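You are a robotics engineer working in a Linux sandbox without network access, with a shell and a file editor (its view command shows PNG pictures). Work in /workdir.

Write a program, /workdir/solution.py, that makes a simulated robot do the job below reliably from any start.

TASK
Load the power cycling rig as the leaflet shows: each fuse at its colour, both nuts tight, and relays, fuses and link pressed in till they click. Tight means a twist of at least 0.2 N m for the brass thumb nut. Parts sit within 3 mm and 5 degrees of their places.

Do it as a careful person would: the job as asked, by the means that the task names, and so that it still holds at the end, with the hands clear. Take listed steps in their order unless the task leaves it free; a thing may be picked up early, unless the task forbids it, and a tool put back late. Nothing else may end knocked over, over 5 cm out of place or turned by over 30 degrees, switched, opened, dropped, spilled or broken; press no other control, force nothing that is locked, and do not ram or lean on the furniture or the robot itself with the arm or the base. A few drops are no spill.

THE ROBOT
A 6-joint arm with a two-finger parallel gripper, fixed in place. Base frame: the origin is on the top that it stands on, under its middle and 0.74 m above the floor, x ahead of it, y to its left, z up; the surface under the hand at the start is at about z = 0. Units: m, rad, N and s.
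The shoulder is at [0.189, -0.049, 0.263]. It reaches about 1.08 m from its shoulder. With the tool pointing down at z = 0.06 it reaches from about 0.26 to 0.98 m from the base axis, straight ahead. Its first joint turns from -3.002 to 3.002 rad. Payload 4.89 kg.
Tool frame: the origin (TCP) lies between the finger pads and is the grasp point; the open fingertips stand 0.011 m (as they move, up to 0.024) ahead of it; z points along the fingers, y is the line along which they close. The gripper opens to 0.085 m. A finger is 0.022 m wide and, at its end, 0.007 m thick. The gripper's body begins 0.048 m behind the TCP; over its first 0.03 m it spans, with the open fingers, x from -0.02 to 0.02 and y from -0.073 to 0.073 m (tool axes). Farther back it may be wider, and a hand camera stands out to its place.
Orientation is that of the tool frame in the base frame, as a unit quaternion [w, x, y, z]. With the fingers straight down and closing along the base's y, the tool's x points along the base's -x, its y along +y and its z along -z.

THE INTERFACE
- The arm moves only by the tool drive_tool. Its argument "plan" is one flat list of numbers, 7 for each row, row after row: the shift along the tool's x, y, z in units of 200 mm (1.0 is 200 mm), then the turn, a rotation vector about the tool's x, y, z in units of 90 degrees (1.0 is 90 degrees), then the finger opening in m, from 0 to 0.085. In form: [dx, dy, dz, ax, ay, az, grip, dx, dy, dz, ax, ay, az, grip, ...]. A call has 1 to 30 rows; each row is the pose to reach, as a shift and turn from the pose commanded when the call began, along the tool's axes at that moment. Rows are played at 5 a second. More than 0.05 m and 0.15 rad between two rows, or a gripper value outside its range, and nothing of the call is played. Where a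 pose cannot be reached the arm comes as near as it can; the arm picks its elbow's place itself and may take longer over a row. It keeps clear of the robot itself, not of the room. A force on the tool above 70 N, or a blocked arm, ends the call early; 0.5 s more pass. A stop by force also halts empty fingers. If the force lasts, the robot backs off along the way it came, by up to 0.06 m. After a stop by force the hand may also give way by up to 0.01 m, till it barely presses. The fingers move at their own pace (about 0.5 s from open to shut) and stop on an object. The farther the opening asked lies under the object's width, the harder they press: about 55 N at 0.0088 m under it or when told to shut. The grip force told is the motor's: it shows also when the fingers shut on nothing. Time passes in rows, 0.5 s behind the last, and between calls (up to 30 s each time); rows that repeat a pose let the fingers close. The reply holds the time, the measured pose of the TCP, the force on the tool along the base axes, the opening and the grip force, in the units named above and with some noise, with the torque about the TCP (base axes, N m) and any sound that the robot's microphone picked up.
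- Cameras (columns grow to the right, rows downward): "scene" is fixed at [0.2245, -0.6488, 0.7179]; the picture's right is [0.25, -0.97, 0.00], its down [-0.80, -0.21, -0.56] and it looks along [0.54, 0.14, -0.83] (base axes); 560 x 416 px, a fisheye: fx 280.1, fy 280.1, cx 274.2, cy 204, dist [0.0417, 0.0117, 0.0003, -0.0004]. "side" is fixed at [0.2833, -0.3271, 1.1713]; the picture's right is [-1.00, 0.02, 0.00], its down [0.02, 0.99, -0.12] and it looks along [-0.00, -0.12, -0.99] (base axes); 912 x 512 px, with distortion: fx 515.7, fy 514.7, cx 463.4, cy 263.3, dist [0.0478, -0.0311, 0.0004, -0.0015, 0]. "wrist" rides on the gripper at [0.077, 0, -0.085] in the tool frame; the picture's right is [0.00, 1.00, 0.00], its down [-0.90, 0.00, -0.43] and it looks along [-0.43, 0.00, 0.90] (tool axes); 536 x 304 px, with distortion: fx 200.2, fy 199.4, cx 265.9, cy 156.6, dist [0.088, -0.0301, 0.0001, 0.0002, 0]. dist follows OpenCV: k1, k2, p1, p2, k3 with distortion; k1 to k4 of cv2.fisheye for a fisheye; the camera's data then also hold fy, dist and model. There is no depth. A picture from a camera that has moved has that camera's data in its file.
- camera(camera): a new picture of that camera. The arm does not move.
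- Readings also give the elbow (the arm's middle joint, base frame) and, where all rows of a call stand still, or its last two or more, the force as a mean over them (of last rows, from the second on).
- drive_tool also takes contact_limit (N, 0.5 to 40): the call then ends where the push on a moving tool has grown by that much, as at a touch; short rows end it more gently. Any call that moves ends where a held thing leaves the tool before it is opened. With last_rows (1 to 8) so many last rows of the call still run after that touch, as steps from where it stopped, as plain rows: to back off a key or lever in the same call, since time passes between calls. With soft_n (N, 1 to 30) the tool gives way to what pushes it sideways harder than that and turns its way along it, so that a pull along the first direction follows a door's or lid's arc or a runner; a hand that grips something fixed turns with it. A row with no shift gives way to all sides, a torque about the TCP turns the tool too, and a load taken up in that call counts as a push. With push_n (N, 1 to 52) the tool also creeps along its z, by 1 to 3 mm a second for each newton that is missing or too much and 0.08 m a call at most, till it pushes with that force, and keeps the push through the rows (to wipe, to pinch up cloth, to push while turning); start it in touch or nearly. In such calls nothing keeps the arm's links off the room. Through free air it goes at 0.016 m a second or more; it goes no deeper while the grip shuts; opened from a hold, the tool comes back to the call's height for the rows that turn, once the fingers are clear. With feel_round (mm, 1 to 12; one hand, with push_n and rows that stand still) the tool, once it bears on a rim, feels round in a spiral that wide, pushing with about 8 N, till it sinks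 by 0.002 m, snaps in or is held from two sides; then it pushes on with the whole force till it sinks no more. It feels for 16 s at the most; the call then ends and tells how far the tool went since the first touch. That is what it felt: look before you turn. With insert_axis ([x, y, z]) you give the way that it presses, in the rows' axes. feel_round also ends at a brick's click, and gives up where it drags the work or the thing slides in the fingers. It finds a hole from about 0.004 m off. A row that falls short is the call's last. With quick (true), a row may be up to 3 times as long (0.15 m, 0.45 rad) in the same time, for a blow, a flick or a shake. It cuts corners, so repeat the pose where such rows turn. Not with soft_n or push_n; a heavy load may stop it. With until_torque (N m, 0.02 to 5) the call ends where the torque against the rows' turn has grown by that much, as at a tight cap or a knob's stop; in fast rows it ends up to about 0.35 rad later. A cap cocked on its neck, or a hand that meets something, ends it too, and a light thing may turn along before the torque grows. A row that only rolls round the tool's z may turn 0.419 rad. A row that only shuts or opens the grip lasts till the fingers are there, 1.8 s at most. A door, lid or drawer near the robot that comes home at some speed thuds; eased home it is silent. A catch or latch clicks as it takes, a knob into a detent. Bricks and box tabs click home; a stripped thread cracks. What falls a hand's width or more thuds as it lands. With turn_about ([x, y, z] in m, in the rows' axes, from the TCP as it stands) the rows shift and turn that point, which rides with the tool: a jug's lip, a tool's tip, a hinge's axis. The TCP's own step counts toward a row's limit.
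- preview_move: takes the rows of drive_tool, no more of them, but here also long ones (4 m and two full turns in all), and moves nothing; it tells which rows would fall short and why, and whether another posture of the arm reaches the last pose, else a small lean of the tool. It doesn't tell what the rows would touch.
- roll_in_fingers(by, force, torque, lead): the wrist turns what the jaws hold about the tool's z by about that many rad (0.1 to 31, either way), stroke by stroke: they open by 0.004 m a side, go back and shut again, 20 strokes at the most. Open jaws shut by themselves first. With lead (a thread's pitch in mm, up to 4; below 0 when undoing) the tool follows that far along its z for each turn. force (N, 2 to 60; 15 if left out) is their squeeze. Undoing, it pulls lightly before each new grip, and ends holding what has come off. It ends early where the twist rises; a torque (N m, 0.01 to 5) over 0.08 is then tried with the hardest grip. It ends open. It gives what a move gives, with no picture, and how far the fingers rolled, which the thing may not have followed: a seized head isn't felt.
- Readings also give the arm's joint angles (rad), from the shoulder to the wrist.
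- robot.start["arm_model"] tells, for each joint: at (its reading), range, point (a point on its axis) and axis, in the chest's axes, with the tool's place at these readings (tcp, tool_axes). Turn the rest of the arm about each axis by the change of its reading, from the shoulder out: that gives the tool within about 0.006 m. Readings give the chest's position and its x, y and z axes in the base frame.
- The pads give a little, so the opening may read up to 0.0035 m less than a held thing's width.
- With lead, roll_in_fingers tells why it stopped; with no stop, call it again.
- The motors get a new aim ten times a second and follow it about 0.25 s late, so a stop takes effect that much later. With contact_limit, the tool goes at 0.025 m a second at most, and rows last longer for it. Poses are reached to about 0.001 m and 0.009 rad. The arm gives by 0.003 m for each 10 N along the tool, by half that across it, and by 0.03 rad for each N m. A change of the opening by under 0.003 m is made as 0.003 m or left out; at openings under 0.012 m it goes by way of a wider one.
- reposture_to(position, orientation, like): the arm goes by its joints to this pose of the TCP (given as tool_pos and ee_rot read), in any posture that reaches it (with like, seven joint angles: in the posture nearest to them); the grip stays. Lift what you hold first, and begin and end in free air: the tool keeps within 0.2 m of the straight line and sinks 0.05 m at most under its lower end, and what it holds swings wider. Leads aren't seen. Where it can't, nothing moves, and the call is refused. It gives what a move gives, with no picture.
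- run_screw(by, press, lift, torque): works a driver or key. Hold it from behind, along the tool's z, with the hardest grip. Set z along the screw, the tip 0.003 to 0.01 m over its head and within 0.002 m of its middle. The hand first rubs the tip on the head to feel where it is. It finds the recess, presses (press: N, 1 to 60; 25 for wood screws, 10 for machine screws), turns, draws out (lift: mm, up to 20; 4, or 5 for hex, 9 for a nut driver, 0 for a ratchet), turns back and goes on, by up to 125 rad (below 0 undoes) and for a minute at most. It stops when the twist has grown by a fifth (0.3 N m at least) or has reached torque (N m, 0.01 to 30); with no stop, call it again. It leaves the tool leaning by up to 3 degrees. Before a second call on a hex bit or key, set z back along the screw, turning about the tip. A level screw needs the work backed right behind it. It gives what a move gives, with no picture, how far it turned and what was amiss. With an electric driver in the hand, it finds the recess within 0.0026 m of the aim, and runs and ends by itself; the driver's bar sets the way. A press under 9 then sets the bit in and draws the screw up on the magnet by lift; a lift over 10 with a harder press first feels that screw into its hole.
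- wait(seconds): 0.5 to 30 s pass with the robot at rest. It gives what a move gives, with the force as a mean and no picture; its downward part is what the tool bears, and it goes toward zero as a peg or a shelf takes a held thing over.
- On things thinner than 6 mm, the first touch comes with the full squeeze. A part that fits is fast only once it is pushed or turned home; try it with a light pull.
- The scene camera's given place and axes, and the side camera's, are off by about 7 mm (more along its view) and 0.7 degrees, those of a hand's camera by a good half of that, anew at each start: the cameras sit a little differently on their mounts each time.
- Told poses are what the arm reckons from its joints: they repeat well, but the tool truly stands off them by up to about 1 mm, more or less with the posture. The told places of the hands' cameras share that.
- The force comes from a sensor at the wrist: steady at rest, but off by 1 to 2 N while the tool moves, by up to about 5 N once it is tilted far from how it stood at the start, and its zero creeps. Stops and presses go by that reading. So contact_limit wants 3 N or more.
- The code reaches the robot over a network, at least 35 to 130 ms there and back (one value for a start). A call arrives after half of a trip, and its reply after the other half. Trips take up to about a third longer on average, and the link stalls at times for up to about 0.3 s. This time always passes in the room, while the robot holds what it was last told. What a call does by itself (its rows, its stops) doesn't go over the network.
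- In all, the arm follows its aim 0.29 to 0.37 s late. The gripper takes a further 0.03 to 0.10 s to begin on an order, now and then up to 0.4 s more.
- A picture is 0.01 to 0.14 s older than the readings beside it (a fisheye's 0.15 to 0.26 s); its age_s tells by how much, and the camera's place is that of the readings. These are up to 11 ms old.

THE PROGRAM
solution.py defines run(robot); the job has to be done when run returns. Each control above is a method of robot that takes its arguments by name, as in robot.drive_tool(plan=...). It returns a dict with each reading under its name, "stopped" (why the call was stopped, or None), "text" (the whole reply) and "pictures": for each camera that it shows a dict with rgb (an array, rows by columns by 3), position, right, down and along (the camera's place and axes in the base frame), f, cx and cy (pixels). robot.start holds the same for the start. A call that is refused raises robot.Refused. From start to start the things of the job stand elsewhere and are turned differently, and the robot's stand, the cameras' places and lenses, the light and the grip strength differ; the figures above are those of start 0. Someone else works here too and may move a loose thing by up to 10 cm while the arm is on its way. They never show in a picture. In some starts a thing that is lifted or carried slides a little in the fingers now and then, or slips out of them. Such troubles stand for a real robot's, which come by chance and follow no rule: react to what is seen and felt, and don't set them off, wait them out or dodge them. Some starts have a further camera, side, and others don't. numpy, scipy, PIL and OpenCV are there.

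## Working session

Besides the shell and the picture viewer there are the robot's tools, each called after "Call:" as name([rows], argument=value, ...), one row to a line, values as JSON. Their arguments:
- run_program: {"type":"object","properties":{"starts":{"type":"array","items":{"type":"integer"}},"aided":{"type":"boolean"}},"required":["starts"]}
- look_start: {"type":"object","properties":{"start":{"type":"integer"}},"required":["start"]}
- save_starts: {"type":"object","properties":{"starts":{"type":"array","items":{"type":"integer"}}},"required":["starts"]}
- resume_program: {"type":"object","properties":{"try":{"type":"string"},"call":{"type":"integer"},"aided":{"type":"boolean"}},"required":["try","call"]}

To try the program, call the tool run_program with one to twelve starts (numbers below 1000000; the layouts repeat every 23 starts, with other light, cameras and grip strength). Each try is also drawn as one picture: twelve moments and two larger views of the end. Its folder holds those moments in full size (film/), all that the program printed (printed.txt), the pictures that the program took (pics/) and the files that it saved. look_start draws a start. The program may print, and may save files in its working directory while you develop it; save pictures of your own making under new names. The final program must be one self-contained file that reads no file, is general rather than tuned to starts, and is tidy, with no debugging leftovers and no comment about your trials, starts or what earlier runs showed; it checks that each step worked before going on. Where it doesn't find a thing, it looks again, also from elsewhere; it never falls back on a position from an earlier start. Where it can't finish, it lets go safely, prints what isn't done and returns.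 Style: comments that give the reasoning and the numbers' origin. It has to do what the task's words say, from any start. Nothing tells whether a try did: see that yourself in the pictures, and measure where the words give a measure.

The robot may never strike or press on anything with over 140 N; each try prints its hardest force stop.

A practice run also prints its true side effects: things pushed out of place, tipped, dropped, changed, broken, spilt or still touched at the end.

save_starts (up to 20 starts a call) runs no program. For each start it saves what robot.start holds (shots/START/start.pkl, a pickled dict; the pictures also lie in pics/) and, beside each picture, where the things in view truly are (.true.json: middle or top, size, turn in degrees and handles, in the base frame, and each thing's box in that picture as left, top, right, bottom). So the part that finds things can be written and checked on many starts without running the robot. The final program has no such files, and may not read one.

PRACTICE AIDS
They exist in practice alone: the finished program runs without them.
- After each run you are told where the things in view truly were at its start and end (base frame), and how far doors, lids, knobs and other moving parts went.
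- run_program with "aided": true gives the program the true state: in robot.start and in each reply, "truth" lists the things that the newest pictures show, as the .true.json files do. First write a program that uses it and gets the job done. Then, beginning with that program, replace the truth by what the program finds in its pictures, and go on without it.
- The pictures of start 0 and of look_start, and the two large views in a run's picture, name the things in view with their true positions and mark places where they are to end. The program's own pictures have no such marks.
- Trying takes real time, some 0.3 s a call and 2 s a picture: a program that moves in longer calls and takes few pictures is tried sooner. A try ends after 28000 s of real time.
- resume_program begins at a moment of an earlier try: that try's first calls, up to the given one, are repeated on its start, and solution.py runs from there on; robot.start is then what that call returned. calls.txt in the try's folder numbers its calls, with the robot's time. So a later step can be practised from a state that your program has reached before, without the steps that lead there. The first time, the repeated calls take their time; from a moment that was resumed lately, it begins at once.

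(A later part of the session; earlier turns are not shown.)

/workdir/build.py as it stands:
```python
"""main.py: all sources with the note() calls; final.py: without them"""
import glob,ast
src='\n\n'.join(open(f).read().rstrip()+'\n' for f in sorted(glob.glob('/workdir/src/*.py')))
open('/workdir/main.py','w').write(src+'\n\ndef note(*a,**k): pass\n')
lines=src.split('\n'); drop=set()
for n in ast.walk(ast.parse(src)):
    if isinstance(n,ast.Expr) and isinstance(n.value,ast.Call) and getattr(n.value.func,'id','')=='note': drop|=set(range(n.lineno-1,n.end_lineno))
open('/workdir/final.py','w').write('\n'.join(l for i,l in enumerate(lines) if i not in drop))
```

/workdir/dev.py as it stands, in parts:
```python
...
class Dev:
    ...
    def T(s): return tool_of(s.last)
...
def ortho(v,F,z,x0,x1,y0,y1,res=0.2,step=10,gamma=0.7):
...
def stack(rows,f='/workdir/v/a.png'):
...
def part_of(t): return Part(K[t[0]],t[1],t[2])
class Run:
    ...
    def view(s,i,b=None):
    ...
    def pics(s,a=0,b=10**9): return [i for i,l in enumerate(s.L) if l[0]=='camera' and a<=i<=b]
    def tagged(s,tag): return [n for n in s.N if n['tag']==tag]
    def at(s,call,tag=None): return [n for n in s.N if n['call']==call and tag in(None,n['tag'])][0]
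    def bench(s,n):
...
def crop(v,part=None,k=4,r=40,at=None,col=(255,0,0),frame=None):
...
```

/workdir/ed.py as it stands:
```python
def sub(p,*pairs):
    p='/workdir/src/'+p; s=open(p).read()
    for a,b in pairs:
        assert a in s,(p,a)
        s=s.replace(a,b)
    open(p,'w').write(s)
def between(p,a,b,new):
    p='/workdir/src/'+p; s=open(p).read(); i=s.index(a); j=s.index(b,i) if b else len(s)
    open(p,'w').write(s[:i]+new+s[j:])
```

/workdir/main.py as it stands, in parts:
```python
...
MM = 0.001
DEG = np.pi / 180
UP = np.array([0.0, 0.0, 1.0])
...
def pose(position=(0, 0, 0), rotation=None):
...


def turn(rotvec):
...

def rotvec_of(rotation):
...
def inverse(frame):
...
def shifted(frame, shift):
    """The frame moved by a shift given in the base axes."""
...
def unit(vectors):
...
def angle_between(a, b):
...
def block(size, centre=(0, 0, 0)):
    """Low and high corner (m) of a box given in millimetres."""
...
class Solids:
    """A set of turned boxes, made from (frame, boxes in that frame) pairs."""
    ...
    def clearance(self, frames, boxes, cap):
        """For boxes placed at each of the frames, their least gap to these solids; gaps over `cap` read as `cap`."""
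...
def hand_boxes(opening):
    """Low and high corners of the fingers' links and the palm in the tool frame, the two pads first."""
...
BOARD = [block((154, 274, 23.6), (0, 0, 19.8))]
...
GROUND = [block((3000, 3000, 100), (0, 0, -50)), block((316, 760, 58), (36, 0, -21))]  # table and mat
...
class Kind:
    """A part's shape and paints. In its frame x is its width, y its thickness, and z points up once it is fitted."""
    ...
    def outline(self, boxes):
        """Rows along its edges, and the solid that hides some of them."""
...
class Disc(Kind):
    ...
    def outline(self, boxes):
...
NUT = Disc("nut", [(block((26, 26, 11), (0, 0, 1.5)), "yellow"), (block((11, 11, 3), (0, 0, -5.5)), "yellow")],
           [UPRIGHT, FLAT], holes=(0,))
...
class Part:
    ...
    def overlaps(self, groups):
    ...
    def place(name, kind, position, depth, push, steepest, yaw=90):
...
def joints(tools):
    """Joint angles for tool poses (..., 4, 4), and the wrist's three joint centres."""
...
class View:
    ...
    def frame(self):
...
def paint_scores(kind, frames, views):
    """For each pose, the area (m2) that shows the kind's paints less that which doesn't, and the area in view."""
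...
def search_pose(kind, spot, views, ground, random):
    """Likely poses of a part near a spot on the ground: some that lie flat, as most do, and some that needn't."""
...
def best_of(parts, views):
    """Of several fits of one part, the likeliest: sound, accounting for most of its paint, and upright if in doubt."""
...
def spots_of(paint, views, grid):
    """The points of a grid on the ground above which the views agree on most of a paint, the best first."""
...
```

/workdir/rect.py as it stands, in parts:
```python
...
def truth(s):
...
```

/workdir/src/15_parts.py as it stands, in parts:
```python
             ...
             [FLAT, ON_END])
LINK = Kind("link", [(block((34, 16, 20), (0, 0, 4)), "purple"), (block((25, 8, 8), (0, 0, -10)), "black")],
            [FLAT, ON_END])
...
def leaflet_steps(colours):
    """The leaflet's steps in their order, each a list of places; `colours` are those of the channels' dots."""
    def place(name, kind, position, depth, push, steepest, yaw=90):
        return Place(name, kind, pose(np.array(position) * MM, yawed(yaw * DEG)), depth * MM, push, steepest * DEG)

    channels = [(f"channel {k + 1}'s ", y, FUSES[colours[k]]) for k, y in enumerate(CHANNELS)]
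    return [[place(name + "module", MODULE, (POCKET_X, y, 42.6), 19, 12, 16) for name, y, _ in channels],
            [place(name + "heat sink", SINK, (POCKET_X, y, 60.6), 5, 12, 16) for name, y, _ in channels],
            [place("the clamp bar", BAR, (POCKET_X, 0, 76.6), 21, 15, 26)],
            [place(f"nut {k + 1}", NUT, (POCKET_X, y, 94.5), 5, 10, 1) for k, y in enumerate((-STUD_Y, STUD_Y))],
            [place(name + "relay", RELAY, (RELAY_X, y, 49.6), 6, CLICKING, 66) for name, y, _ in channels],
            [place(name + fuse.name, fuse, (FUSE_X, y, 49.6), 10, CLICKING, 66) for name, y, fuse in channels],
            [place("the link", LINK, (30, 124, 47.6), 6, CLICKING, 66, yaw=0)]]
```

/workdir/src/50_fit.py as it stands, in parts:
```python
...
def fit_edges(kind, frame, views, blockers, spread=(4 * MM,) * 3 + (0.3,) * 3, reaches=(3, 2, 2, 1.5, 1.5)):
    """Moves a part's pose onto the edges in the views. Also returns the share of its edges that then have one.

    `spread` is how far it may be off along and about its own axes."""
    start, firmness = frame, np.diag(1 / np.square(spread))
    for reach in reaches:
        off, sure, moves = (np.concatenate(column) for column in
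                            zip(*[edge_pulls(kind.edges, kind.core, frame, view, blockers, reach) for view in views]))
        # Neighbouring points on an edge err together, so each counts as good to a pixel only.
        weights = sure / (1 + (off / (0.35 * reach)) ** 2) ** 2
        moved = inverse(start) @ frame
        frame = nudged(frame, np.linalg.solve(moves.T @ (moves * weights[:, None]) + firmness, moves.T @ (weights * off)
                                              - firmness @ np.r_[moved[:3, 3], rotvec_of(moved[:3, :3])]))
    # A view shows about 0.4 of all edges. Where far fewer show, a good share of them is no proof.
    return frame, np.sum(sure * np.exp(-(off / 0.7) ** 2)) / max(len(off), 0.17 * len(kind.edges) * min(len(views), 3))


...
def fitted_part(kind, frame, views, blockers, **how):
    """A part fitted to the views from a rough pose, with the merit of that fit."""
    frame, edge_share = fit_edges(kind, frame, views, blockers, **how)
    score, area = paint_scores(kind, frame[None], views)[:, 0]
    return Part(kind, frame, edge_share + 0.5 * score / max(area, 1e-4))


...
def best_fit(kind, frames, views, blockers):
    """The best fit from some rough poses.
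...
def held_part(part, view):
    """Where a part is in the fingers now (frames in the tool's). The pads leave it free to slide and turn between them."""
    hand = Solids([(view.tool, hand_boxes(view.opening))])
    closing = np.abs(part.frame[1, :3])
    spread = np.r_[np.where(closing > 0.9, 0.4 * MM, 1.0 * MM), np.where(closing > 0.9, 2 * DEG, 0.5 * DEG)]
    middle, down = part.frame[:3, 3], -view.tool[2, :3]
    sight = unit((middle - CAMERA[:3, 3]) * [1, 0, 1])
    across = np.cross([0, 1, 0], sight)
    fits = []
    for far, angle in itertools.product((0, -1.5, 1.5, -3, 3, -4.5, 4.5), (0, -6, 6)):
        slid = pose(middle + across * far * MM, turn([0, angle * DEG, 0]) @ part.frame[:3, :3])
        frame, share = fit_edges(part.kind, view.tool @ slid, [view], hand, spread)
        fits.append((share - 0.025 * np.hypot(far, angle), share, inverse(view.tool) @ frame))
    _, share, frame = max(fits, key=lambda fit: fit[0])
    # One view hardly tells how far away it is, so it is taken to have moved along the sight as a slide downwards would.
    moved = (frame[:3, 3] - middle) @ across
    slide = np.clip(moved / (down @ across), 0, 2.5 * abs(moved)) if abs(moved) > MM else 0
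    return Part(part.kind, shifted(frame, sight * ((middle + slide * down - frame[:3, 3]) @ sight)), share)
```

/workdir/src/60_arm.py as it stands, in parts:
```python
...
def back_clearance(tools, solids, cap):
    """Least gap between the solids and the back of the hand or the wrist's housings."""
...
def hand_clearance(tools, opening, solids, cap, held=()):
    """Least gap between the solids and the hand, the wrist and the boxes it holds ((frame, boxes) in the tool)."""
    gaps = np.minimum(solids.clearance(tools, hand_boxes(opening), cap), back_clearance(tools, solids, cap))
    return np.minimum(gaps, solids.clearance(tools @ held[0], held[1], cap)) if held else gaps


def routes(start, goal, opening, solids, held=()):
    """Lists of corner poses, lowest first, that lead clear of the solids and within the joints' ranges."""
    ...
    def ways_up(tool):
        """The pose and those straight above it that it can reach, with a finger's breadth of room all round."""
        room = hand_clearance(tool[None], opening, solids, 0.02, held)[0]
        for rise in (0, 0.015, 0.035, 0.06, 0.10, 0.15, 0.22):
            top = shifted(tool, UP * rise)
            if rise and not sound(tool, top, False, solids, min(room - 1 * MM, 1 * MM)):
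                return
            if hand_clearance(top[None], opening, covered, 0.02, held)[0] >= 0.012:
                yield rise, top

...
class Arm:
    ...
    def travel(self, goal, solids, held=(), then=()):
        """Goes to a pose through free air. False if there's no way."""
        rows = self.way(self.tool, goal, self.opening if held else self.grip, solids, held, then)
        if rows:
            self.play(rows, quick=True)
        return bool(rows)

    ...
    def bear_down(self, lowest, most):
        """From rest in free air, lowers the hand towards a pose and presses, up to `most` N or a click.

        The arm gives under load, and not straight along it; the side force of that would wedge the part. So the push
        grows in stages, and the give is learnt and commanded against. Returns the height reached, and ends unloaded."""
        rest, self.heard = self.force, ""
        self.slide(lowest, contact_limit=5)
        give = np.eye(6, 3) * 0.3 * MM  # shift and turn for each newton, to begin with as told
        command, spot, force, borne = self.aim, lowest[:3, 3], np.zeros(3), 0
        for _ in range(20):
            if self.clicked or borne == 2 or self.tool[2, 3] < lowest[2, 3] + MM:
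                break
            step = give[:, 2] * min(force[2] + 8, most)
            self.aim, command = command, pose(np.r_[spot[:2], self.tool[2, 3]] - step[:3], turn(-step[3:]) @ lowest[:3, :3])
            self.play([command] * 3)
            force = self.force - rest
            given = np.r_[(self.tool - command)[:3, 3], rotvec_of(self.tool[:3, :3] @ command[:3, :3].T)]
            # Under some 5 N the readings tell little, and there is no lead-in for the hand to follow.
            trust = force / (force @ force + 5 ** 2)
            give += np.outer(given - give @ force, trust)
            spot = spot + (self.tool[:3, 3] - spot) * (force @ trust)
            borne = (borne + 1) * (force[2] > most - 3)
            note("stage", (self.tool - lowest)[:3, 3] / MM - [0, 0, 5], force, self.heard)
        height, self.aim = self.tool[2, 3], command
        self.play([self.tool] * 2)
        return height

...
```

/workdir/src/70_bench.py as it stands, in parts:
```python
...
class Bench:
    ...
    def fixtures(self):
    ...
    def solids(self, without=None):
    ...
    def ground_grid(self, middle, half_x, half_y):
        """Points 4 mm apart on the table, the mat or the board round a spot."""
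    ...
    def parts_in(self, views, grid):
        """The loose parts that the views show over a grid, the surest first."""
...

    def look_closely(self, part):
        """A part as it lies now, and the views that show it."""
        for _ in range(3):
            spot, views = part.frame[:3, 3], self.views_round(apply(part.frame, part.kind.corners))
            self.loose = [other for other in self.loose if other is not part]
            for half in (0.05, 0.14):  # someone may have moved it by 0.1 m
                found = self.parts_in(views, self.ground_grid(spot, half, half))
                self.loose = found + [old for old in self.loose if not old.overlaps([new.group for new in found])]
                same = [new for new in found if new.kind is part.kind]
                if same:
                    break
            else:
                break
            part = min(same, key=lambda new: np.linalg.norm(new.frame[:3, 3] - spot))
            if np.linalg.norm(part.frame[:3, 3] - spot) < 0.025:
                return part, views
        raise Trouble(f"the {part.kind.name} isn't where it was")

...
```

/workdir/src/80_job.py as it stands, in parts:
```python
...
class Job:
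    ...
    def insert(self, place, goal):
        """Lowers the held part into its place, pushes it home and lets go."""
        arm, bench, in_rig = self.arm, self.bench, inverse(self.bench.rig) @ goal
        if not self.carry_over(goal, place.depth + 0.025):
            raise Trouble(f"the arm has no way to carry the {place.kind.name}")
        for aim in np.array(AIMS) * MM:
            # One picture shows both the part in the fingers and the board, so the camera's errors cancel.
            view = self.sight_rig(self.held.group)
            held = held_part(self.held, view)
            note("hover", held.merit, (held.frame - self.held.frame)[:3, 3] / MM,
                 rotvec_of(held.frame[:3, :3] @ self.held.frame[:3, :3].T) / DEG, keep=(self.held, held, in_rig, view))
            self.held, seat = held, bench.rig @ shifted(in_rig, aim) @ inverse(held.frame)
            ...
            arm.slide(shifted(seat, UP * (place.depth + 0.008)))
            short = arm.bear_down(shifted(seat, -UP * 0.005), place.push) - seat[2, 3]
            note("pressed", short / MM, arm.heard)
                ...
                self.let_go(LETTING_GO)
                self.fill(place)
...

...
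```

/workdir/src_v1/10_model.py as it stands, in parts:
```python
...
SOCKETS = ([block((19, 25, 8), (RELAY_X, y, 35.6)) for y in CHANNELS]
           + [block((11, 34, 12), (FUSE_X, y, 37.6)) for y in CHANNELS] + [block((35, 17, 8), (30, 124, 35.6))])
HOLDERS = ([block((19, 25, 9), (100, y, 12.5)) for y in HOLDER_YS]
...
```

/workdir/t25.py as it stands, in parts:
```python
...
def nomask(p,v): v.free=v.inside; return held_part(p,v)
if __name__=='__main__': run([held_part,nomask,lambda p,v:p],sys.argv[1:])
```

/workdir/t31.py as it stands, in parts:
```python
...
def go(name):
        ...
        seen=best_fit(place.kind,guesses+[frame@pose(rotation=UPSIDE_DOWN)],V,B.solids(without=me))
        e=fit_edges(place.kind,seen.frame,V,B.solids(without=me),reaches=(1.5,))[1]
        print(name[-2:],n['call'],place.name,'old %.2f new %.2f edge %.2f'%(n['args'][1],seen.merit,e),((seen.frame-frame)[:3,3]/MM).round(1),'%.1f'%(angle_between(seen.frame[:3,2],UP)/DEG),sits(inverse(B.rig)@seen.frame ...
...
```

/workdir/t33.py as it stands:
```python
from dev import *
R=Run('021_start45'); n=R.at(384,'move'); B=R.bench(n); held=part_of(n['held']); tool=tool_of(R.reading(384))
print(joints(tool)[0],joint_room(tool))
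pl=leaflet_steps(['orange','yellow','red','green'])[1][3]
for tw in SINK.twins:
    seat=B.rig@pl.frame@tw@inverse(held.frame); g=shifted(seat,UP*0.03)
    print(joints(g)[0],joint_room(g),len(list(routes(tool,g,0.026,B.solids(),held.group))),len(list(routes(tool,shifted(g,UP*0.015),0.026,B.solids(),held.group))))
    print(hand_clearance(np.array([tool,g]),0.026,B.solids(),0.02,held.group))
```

```bash
cd /workdir && export OMP_NUM_THREADS=1 OPENBLAS_NUM_THREADS=1 && grep -h "inspect the link" runs/021*/notes.txt; cat > /tmp/e.py <<'E'
from ed import *
sub('50_fit.py',
('''Also returns the share of its edges that then have one.
''','''Also returns how well each point on them is then matched.
'''),
('''    # A view shows about 0.4 of all edges. Where far fewer show, a good share of them is no proof.
    return frame, np.sum(sure * np.exp(-(off / 0.7) ** 2)) / max(len(off), 0.17 * len(kind.edges) * min(len(views), 3))
''','''    return frame, sure * np.exp(-(off / 0.7) ** 2)
'''),
('''    frame, edge_share = fit_edges(kind, frame, views, blockers, **how)
''','''    frame, matched = fit_edges(kind, frame, views, blockers, **how)
    # A view shows about 0.4 of all edges. Where far fewer show, a good share of them is no proof.
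    edge_share = matched.sum() / max(len(matched), 0.17 * len(kind.edges) * min(len(views), 3))
'''),
('''        frame, share = fit_edges(part.kind, view.tool @ slid, [view], hand, spread)
''','''        frame, matched = fit_edges(part.kind, view.tool @ slid, [view], hand, spread)
        share = (matched.sum() + 5) / (len(matched) + 10)  # a few points say little either way
'''))
sub('60_arm.py',
('''    """Least gap between the solids and the hand, the wrist and the boxes it holds ((frame, boxes) in the tool)."""
    gaps = np.minimum(solids.clearance(tools, hand_boxes(opening), cap), back_clearance(tools, solids, cap))
''','''    """Least gap between the solids and the hand, the wrist and the boxes it holds ((frame, boxes) in the tool).

    Fingers that move on the way are given by both their openings."""
    fingers = np.concatenate([hand_boxes(width) for width in np.unique(opening)])
    gaps = np.minimum(solids.clearance(tools, fingers, cap), back_clearance(tools, solids, cap))
'''),
('''        """The pose and those straight above it that it can reach, with a finger's breadth of room all round."""
        room = hand_clearance(tool[None], opening, solids, 0.02, held)[0]
        for rise in (0, 0.015, 0.035, 0.06, 0.10, 0.15, 0.22):
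            top = shifted(tool, UP * rise)
''','''        """The pose and those above it that it can reach, with a finger's breadth of room all round."""
        room = hand_clearance(tool[None], opening, solids, 0.02, held)[0]
        stretched = joints(tool)[0][2] < 0.45  # then the hand can rise only by coming nearer
        for rise in (0, 0.015, 0.035, 0.06, 0.10, 0.15, 0.22):
            top = shifted(tool, rise * (UP - 0.5 * stretched * unit(tool[:3, 3] * [1, 1, 0])))
'''),
('''self.opening if held else self.grip, solids, held, then)''','''(self.opening, self.opening if held else self.grip), solids, held, then)'''),
('''            step = give[:, 2] * min(force[2] + 8, most)
''','''            step = give[:, 2] * np.clip(force[2] + 8, 8, most)  # past its detent a socket pulls
'''),
('''            give += np.outer(given - give @ force, trust)
''','''            give += np.outer(given - give @ force, trust)
            give[2, 2] = np.clip(give[2, 2], 0.12 * MM, 0.45 * MM)
'''),
('(self.tool - lowest)[:3, 3] / MM - [0, 0, 5], force, self.heard)','(self.tool - lowest)[:3, 3] / MM - [0, 0, 8], force, self.heard, give[:, 2] / MM * 10)'))
sub('80_job.py',('shifted(seat, -UP * 0.005), place.push)','shifted(seat, -UP * 0.008), place.push)'))
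sub('70_bench.py',
('''                found = self.parts_in(views, self.ground_grid(spot, half, half))
                self.loose = found + [old for old in self.loose if not old.overlaps([new.group for new in found])]
                same = [new for new in found if new.kind is part.kind]
''','''                found = self.parts_in(views, self.ground_grid(spot, half, half))
                self.take_in(found, views)
                same = [new for new in found if new.kind is part.kind and new in self.loose]
'''),
('''    def look_closely(self, part):''','''    def take_in(self, found, views):
        """Adds newly seen parts to the known ones. Of two in one spot, that stays which suits these views better."""
        for new in found:
            rivals = [old for old in self.loose if old.overlaps([new.group])]
            near = Solids(self.fixtures()).near(new.frame[:3, 3], 0.2)
            # A part that shows only in part is better fitted from where it was known to be.
            again = [fitted_part(old.kind, old.frame, views, near) for old in rivals]
            best = max(again + [new], key=lambda part: part.merit - 0.05 * (part is new))
            self.loose = [old for old in self.loose if old not in rivals or not old.overlaps([best.group])] + [best]

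    def look_closely(self, part):'''))
E
PYTHONPATH=/workdir python3 /tmp/e.py; python3 build.py; sed -i 's/run(\[held_part,nomask,/run([held_part,/' t25.py; python3 t25.py 021_start44 021_start45 021_start46 021_start47 021_start48; python3 t33.py
```

```text
454 t613 r1432 inspect the link 0.857 [0.0 1.4 -0.1] 3.21
440 t544 r1415 inspect the link 0.692 [-0.2 0.3 0.7] 3.97
587 t742 r1720 inspect the link 1 [0.1 1.3 0.6] 1.91
44 900 green fuse [ 0.1  0.4 -0.3] [-0.6  0.3 -0.1] [0.82 1.  ]
45 203 module [ 0.3 -0.2 -0.9] [ 0.2 -0.4  2.7] [0.58 1.  ]
45 254 module [ 0.4 -0.6 -0.4] [ 0.2 -0.5  4. ] [0.65 1.  ]
45 320 heat sink [ 0.1 -0.9 -1.3] [ 0.  -1.   0.5] [0.72 1.  ]
45 497 clamp bar [ 0.  -0.3  1.4] [0.3 1.  0.3] [0.71 1.  ]
45 910 green fuse [-0.2 -0.2 -0.2] [-0.2 -1.   0.2] [0.57 1.  ]
47 422 link [-0.   1.6 -0.5] [-0.1  2.7 -0.5] [0.59 1.  ]
48 566 link [-0.   1.5 -0.4] [ 0.   3.3 -0.5] [0.67 1.  ]
62 rms [[0.36, 0.52, 0.49], [0.38, 0.69, 0.74]]
[-1.4841  1.3975  0.2206  1.6563  1.4084  1.7771] 0.02060720709723865
[-1.4411  0.3317  2.2585  2.762   1.597  -3.0144] 0.03563667026274775 69 76
[0.02   0.0152]
[-1.4627  0.3644  2.058   2.2501  1.5483  0.1059] 0.7019750345336506 67 73
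[0.02  0.016]
```

```bash
cd /workdir && export OMP_NUM_THREADS=1 OPENBLAS_NUM_THREADS=1 && cat > t32.py <<'E'
from dev import *
rows=[]
for r,cs in (('021_start46',[454]),('021_start47',[409,440]),('021_start48',[554])):
    R=Run(r)
    for c in cs:
        n=[n for n in R.N if n['call']==c and n['tag'] in('close','inspect')][0]; p=part_of(n['keep'][0]); V=[R.view(i) for _,i in n['keep'][1]]
        rows.append([crop(v,None,4,32,frame=p.frame) for v in V]+[crop(v,p,4,32) for v in V])
stack(rows)
R=Run('021_start46'); n=R.at(437,'hover')
V=[R.view(i) for i in R.pics(0,30)[1:5]]; stack([[ortho(v,R.N[0]['rig'],39.6,5,55,105,145,0.12,5) for v in V]],'v/b.png')
E
python3 t32.py
```

```text
(no output)
```

View /workdir/v/a.png

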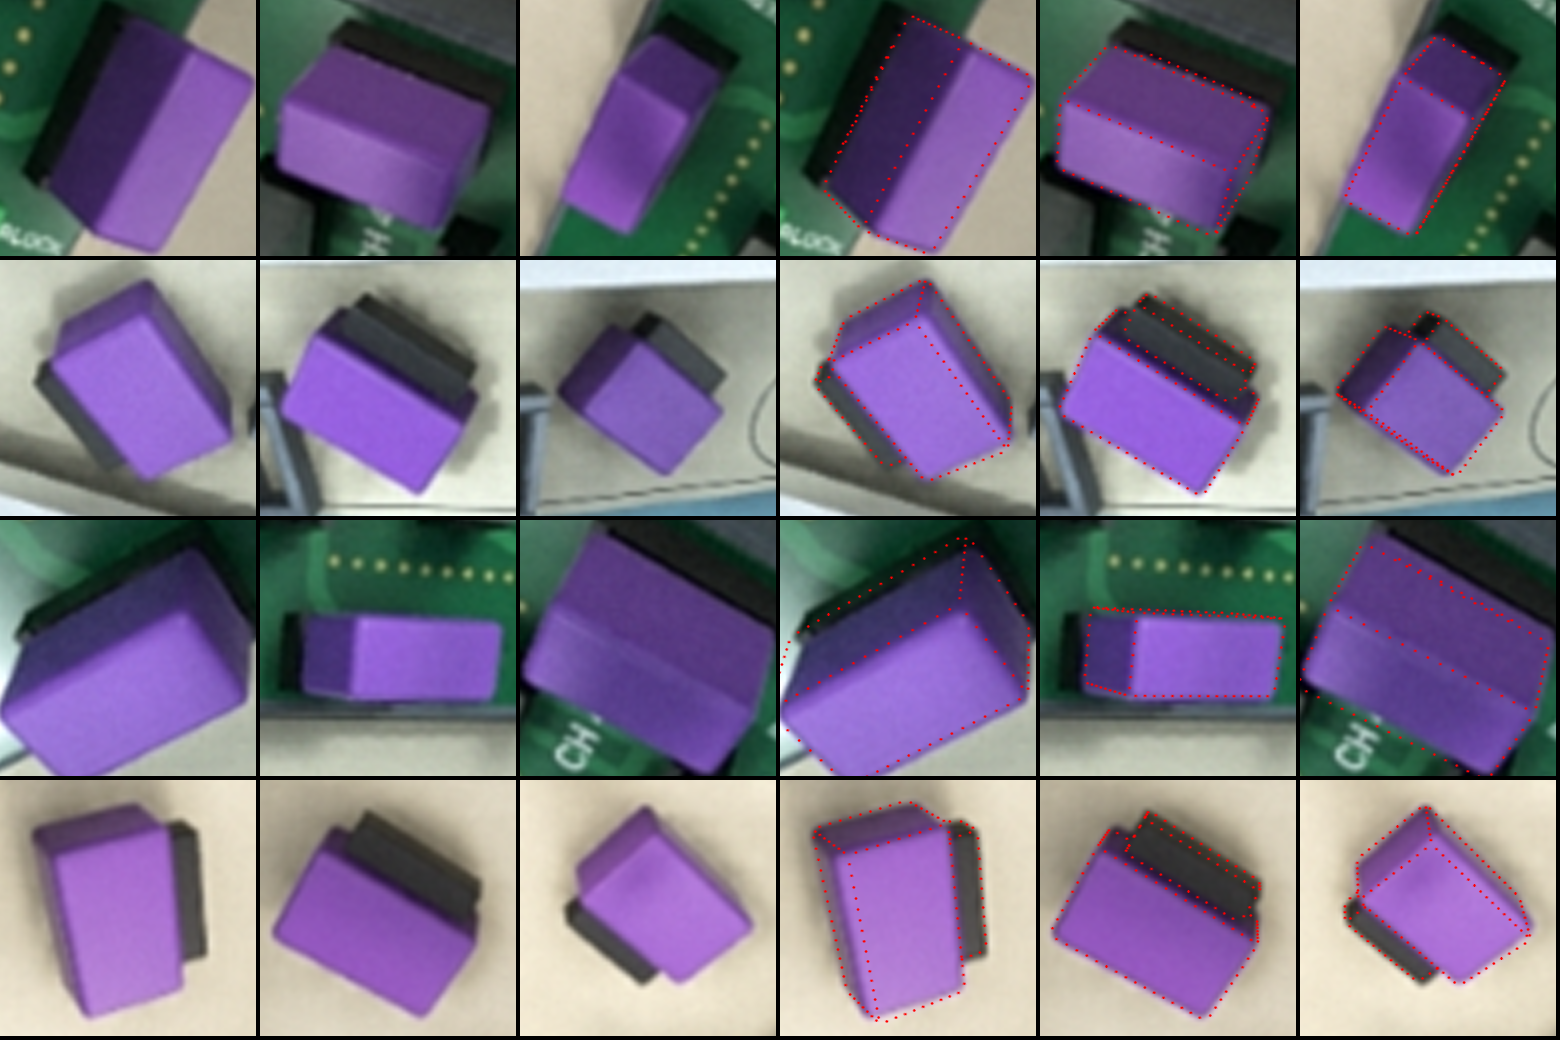

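View /workdir/v/b.png

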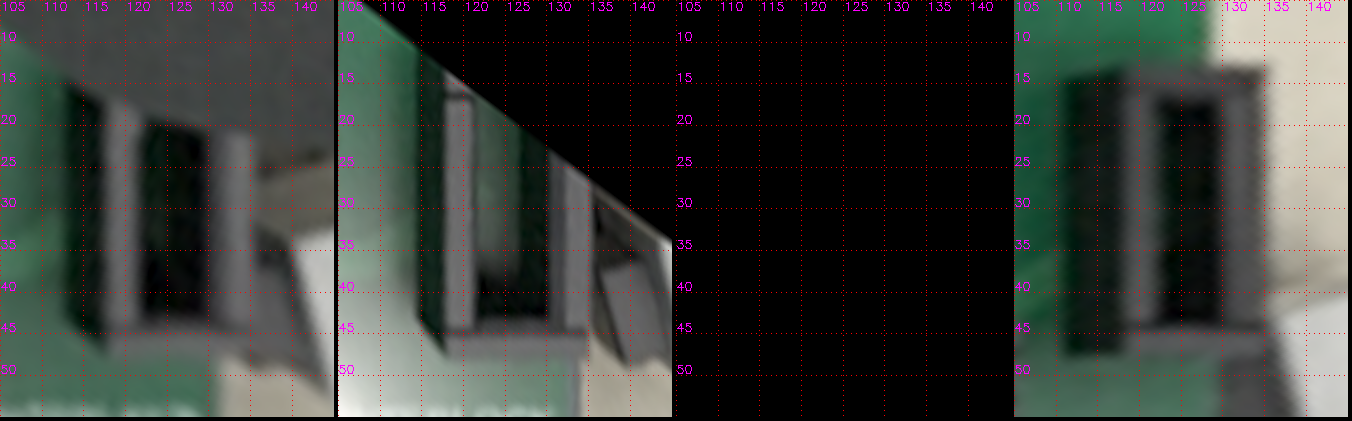

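```bash
cd /workdir && export OMP_NUM_THREADS=1 OPENBLAS_NUM_THREADS=1 && cat > t34.py <<'E'
# fit plug dimensions to close views
from dev import *
class Q:
    def __init__(s,boxes):
        e,s.core=Kind.outline(None,boxes); s.edges=np.array(e)
def boxes(name,d):
    w,t,h,pw,pt,ph=d
    if name=='fuse': return [block((w,t,h),(0,0,ph/2))]+[block((8,pt,ph),(x,0,-h/2)) for x in (-pw,pw)]
    return [block((w,t,h),(0,0,ph/2)),block((pw,pt,ph),(0,0,-h/2))]
def go(a):
    name,d=a; C=[]
    for r in ('021_start44','021_start46','021_start47','021_start48'):
        R=Run(r)
        for n in [n for n in R.N if n['tag'] in('close','inspect') and name in n['keep'][0][0]][-3:] if name=='link' else [n for n in R.tagged('close') if name in n['keep'][0][0]][:2]:
            B=R.bench(n); C.append([n['keep'][0][1],[R.view(i) for _,i in n['keep'][1]],Solids(B.fixtures()).near(n['keep'][0][1][:3,3],0.1)])
    def score(d,keep=False):
        q=Q(boxes(name,d)); s=0
        for c in C:
            f,m=fit_edges(q,c[0],c[1],c[2],reaches=(3,2,1.5)); s+=m.mean()
            if keep: c[0]=f
        return s/len(C)
    d=np.array(d,float); best=score(d); print(name,d,round(best,3))
    for step in (1,1,0.5,0.5,0.25):
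        for k in range(6):
            for sg in (1,-1):
                e=d.copy(); e[k]+=sg*step; s=score(e)
                if s>best: d=e; best=score(d,True); break
    print(name,d,round(best,3),flush=True)
import multiprocessing as mp
cv2.setNumThreads(1)
with mp.Pool(2) as p: p.map(go,[('link',(34,16,20,25,8,8)),('relay',(23,16,25,14,8,7)),('fuse',(29,9,21,8,1.4,11))],1)
E
python3 t34.py; grep -h " grip " runs/021*/notes.txt | awk '{print $5,$6}' | sort | uniq -c | tr '\n' ';'; python3 -c "
from rect import truth
for t in truth(1): print(t['name'],t['size'])" | sort -u
```

```text
link [34. 16. 20. 25.  8.  8.] 0.537
link [33.75 16.   21.5  26.25  9.    7.  ] 0.682
relay [23. 16. 25. 14.  8.  7.] 0.666
relay [23.   15.75 25.25 14.    8.    6.75] 0.675
fuse [29.   9.  21.   8.   1.4 11. ] 0.673
fuse [29.   9.  21.   8.   1.4 11.5] 0.681
      3 0.009 0.0088;      2 0.009 0.009;      1 0.016 0.0158;      1 0.016 0.016;      1 0.016 0.0161;      2 0.018 0.018;     15 0.023 0.0227;      8 0.023 0.0229;      4 0.023 0.023;      1 0.023 0.0231;      1 0.023 0.0232;      1 0.026 0.0253;     22 0.026 0.026;      1 0.026 0.0265;      4 0.029 0.0287;      9 0.029 0.0288;      1 0.032 0.0319;      1 0.032 0.032;      3 0.034 0.0339;clamp bar [0.274, 0.018, 0.01]
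heat sink [0.04, 0.026, 0.022]
orange fuse [0.029, 0.009, 0.032]
plug-in relay [0.023, 0.016, 0.032]
red fuse [0.029, 0.009, 0.032]
test module [0.04, 0.026, 0.014]
yellow fuse [0.029, 0.009, 0.032]
```

```bash
cd /workdir && export OMP_NUM_THREADS=1 OPENBLAS_NUM_THREADS=1 && cat > /tmp/e.py <<'E'
from ed import *
sub('15_parts.py',('(block((34, 16, 20), (0, 0, 4)), "purple"), (block((25, 8, 8), (0, 0, -10)), "black")','(block((34, 16, 22), (0, 0, 3.5)), "purple"), (block((26, 8.5, 7), (0, 0, -11)), "black")'),
('(30, 124, 47.6)','(30, 126, 48.1)'))
sub('10_model.py',('(30, 124, 35.6)','(30, 126, 35.6)'))
E
PYTHONPATH=/workdir python3 /tmp/e.py; python3 build.py; python3 t31.py 021_start46 021_start47 021_start48 | grep link; python3 t20.py link 021_start46 021_start47 021_start48
```

```text
021_start46: | link m0.99 t2 z24.0
021_start48: | link m0.68 t90 z8.6 | link m1.00 t88 z15.2
021_start47: | link m1.10 t90 z15.4Traceback (most recent call last):
  File "/workdir/t31.py", line 14, in <module>
    for r in sys.argv[1:]: go(r)
                           ~~^^^
  File "/workdir/t31.py", line 12, in go
    print(name[-2:],n['call'],place.name,'old %.2f new %.2f edge %.2f'%(n['args'][1],seen.merit,e),((seen.frame-frame)[:3,3]/MM).round(1),'%.1f'%(angle_between(seen.frame[:3,2],UP)/DEG),sits(inverse(B.rig)@seen.frame,place))
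                                         ~~~~~~~~~~~~~~~~~~~~~~~~~~~~~^~~~~~~~~~~~~~~~~~~~~~~~~~~~
TypeError: only length-1 arrays can be converted to Python scalars
```

```bash
cd /workdir && export OMP_NUM_THREADS=1 OPENBLAS_NUM_THREADS=1 && sed -i 's/reaches=(1.5,))\[1\]/reaches=(1.5,))[1].mean()/' t31.py && python3 t31.py 021_start46 021_start47 021_start48 | grep link; cat > t35.py <<'E'
# close-look crops with a fresh fit: RUN:call ...
from dev import *
import main; main.note=lambda *a,**k:None
rows=[]
for a in sys.argv[1:]:
    r,c=a.split(':'); R=Run(r); n=R.at(int(c),'close'); p=part_of(n['keep'][0]); b=R.bench(n); V=[R.view(i,b) for _,i in n['keep'][1]]
    q=min([q for q in b.parts_in(V,b.ground_grid(p.frame[:3,3],0.05,0.05)) if q.kind is p.kind] or [p],key=lambda q:np.linalg.norm(q.frame[:3,3]-p.frame[:3,3]))
    print(a,'%.2f %.2f'%(p.merit,q.merit),((q.frame-p.frame)[:3,3]/MM).round(1),paint_scores(q.kind,q.frame[None],V)[:,0]*1e6)
    rows.append([crop(v,None,4,32,frame=p.frame) for v in V]+[crop(v,q,4,32) for v in V])
stack(rows)
E
python3 t35.py 021_start48:477 021_start48:169 021_start44:611
```

```text
46 454 the link old 0.86 new 1.03 edge 0.63 [-0.  -0.1 -0.1] 0.3 True
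47 440 the link old 0.69 new 1.06 edge 0.68 [ 0.1  0.  -0.1] 0.5 True
48 587 the link old 1.00 new 1.14 edge 0.72 [ 0.1 -0.  -0.1] 0.4 True
021_start48:477 0.82 0.68 [-0.2  0.  -0.9] [ 653.1178 1060.8386]
021_start48:169 0.69 0.71 [-0.1  0.1  0.2] [230.4087 812.0033]
021_start44:611 0.74 0.77 [-0.1 -0.4  0.1] [202.1617 701.7987]
```

View /workdir/v/a.png

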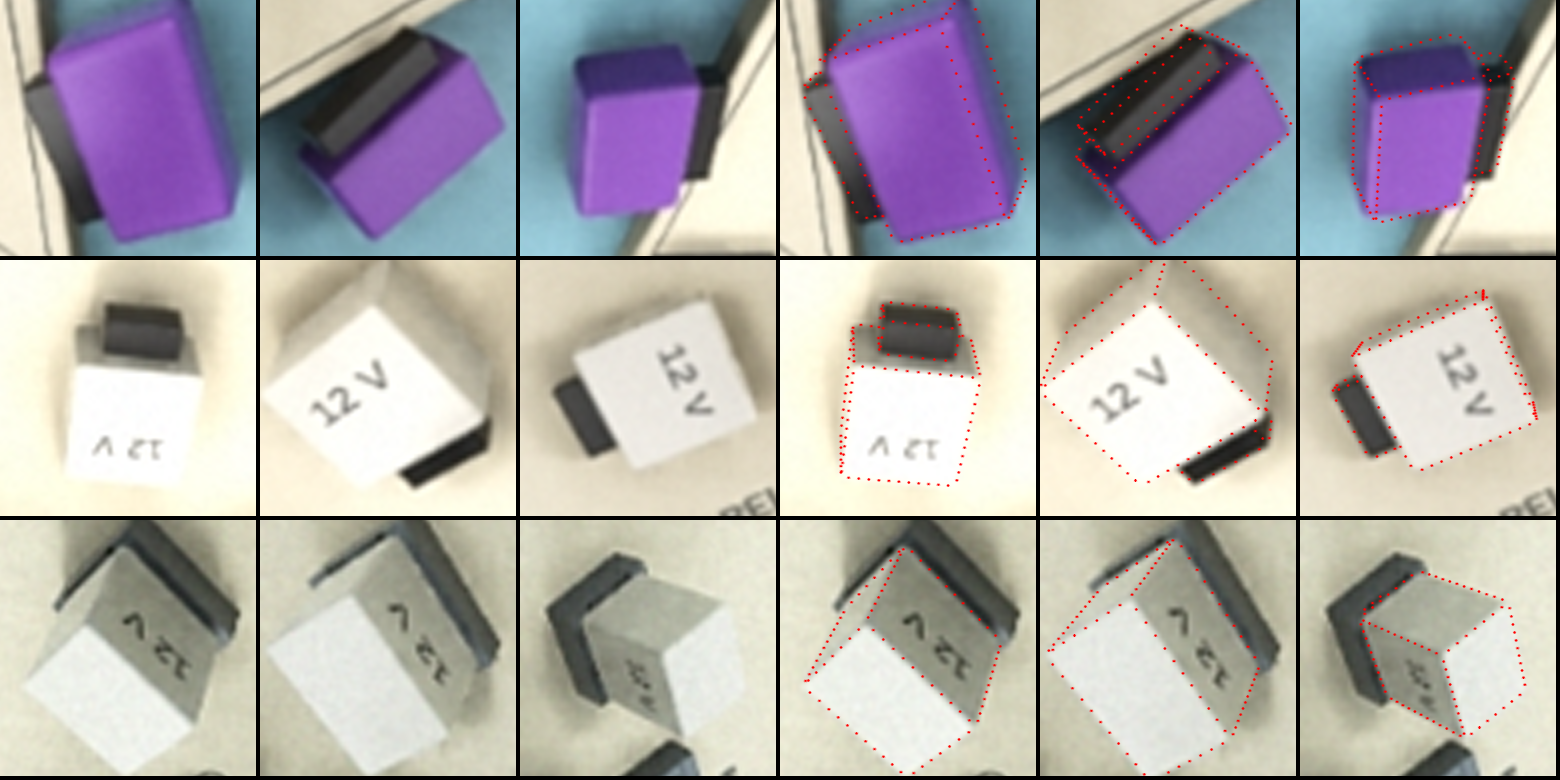

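```bash
cd /workdir && export OMP_NUM_THREADS=1 OPENBLAS_NUM_THREADS=1 && cat > t36.py <<'E'
# repeatability of close-look fits over seeds and variants
from dev import *
import main; main.note=lambda *a,**k:None
def v2(kind,frames,views,blockers):
    best=best_of([fitted_part(kind,frame,views,blockers) for frame in frames],views)
    if best.merit<0.45: return best
    changes=[pose([x,0,0]) for x in np.r_[-15:0:3,3:16:3]*MM if abs(x)<kind.size[0]/6]+[pose(2*kind.middle,UPSIDE_DOWN)]
    changes+=[pose(rotation=turn(axis*sign*4.5*MM/(kind.size*(1-axis)).max())) for axis in np.eye(3) for sign in (1,-1)]
    for _ in range(3):
        last=best; best=best_of([best]+[fitted_part(kind,best.frame@c,views,blockers) for c in changes],views)
        if best.merit<last.merit+0.04: break
    return best
def diff(a,b,kind):
    d=np.linalg.norm((a-b)[:3,3])/MM
    if kind is NUT: return d,angle_between(a[:3,2],b[:3,2])/DEG
    return d,min(np.linalg.norm(rotvec_of((inverse(a)@b@t)[:3,:3])) for t in kind.twins)/DEG
def job(r):
    R=Run(r); bad=np.zeros(2,int); N=0; T=np.zeros(2)
    for n in R.tagged('close'):
        p=part_of(n['keep'][0]); b=R.bench(n); V=[R.view(i,b) for _,i in n['keep'][1]]; ground=Solids([(b.mat,GROUND),(b.rig,BOARD)]); near=Solids(b.fixtures()).near(p.frame[:3,3],0.2)
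        S=spots_of(p.kind.paints[0],V,b.ground_grid(p.frame[:3,3],0.05,0.05)); spot=S[np.linalg.norm((S-p.frame[:3,3])[:,:2],axis=1).argmin()]; res=[[],[]]
        for seed in range(2):
            F=search_pose(p.kind,spot,V,ground,np.random.default_rng(seed))
            for k,f in enumerate((best_fit,v2)): t=time.time(); res[k].append(f(p.kind,F,V,near)); T[k]+=time.time()-t
        top=max(res[0]+res[1],key=lambda q:q.merit); N+=2
        D=np.array([[diff(q.frame,top.frame,p.kind) for q in x] for x in res]); w=(D[...,0]>1)|(D[...,1]>3.5); bad+=w.sum(1)
        if w.any(): print(r[-2:],n['call'],p.kind.name,[['%.2f %.1f/%.0f'%(q.merit,*d) for q,d in zip(x,dd)] for x,dd in zip(res,D)],flush=True)
    print(r,N,bad,(T/N).round(2),flush=True)
if __name__=='__main__':
    import multiprocessing as mp
    cv2.setNumThreads(1)
    with mp.Pool(2) as p: p.map(job,sys.argv[1:],1)
E
time python3 t36.py 021_start44 021_start45 021_start46 021_start47 021_start48 017_start42 016_start0
```

```text
44 90 module [['1.09 0.1/6', '1.09 0.1/6'], ['1.09 0.1/6', '1.10 0.0/0']]
44 240 module [['1.08 0.2/5', '1.08 0.2/5'], ['1.09 0.0/0', '1.09 0.0/0']]
45 163 module [['1.08 0.1/5', '1.07 0.2/5'], ['1.08 0.2/6', '1.09 0.0/0']]
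45 220 module [['1.02 0.4/5', '1.00 0.7/4'], ['1.05 0.0/0', '1.04 0.1/1']]
45 242 module [['1.04 0.4/5', '1.06 0.2/5'], ['1.06 0.3/3', '1.09 0.0/0']]
44 331 heat sink [['0.97 0.2/0', '1.03 0.0/0'], ['0.98 0.6/5', '1.03 0.0/0']]
44 520 nut [['1.01 0.3/4', '1.05 0.1/1'], ['1.07 0.0/0', '1.08 0.0/0']]
45 486 clamp bar [['0.94 0.1/0', '0.90 1.2/0'], ['0.96 0.0/0', '0.94 0.1/1']]
021_start44 44 [5 2] [0.49 0.7 ]
021_start45 46 [7 1] [0.51 0.76]
46 263 green fuse [['1.03 0.1/1', '0.85 0.5/7'], ['1.04 0.1/1', '1.05 0.0/0']]
021_start47 20 [0 0] [0.36 0.5 ]
46 424 link [['0.80 2.2/5', '0.98 0.0/0'], ['0.97 0.5/2', '0.98 0.0/0']]
021_start46 26 [2 0] [0.38 0.56]
48 169 relay [['0.71 0.1/0', '0.53 0.8/5'], ['0.69 0.1/2', '0.72 0.0/0']]
42 107 module [['0.94 0.3/1', '0.93 0.4/4'], ['0.96 0.4/1', '0.96 0.0/0']]
42 209 heat sink [['0.98 0.0/0', '0.97 2.3/0'], ['0.98 0.0/0', '0.97 2.3/0']]
48 477 link [['0.68 0.9/8', '0.87 0.3/1'], ['0.92 0.0/0', '0.92 0.1/0']]
021_start48 28 [2 0] [0.32 0.52]
t0 121 module [['1.07 0.4/4', '1.10 0.2/2'], ['1.11 0.1/1', '1.12 0.0/0']]
t0 317 heat sink [['1.06 0.0/0', '1.05 2.2/0'], ['1.06 0.0/0', '1.05 2.2/0']]
t0 327 heat sink [['1.08 2.3/0', '1.10 2.4/0'], ['1.10 0.0/0', '1.10 2.4/0']]
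42 570 heat sink [['0.96 2.3/1', '0.97 0.0/0'], ['0.96 2.4/2', '0.96 2.3/2']]
t0 347 heat sink [['1.00 0.0/0', '0.99 0.3/0'], ['1.00 0.0/0', '0.99 2.0/1']]
42 609 heat sink [['0.84 1.9/5', '0.82 0.3/8'], ['0.86 2.0/6', '0.87 0.0/0']]
42 649 heat sink [['0.78 4.8/13', '0.82 0.0/0'], ['0.80 4.9/2', '0.82 0.0/0']]
42 664 heat sink [['0.85 0.8/10', '0.80 6.5/23'], ['0.88 0.0/0', '0.80 6.5/23']]
42 695 heat sink [['0.82 0.9/10', '0.83 2.8/11'], ['0.95 0.0/0', '0.86 2.4/6']]
017_start42 44 [10  7] [0.82 1.25]
016_start0 42 [4 3] [0.81 1.21]
real	4m6.015s
user	6m26.723s
sys	0m1.312s
```

```bash
cd /workdir && export OMP_NUM_THREADS=1 OPENBLAS_NUM_THREADS=1 && cat > /tmp/e.py <<'E'
from ed import *
between('50_fit.py','def best_fit(','def spots_of(','''def best_fit(kind, frames, views, blockers):
    """The best fit from some rough poses.

    It may have caught on the wrong edges, so it is tried again slid lengthways, turned over, and tipped by a few pixels."""
    changes = ([pose([x, 0, 0]) for x in np.r_[-15:0:3, 3:16:3] * MM if abs(x) < kind.size[0] / 6]
               + [pose(2 * kind.middle, UPSIDE_DOWN)]
               + [pose(rotation=turn(axis * tip * MM / (kind.size * (1 - axis)).max()))
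                  for axis in np.eye(3) for tip in (-4.5, 4.5)])
    best, last = best_of([fitted_part(kind, frame, views, blockers) for frame in frames], views), 0.4
    while best.merit > last + 0.04:
        last = best.merit
        best = best_of([best] + [fitted_part(kind, best.frame @ change, views, blockers) for change in changes], views)
    return best


''')
E
PYTHONPATH=/workdir python3 /tmp/e.py; python3 build.py; python3 t35.py 021_start44:90 021_start45:163 021_start45:242 016_start0:317; sed -i 's/crop(v,None,4,32,frame=p.frame) for v in V\]+\[crop(v,q,4,32)/crop(v,None,3,42,frame=p.frame) for v in V]+[crop(v,q,3,42)/' t35.py
```

```text
021_start44:90 1.10 1.09 [-0.   0.1  0.2] [ 996.8549 1083.3653]
021_start45:163 1.09 1.08 [-0.1  0.2 -0.3] [ 981.1538 1102.957 ]
021_start45:242 1.04 1.06 [ 0.3 -0.1 -0.4] [ 989.83   1066.4122]
016_start0:317 0.90 1.06 [0.2 0.  0.3] [ 912.2136 1138.2939]
```

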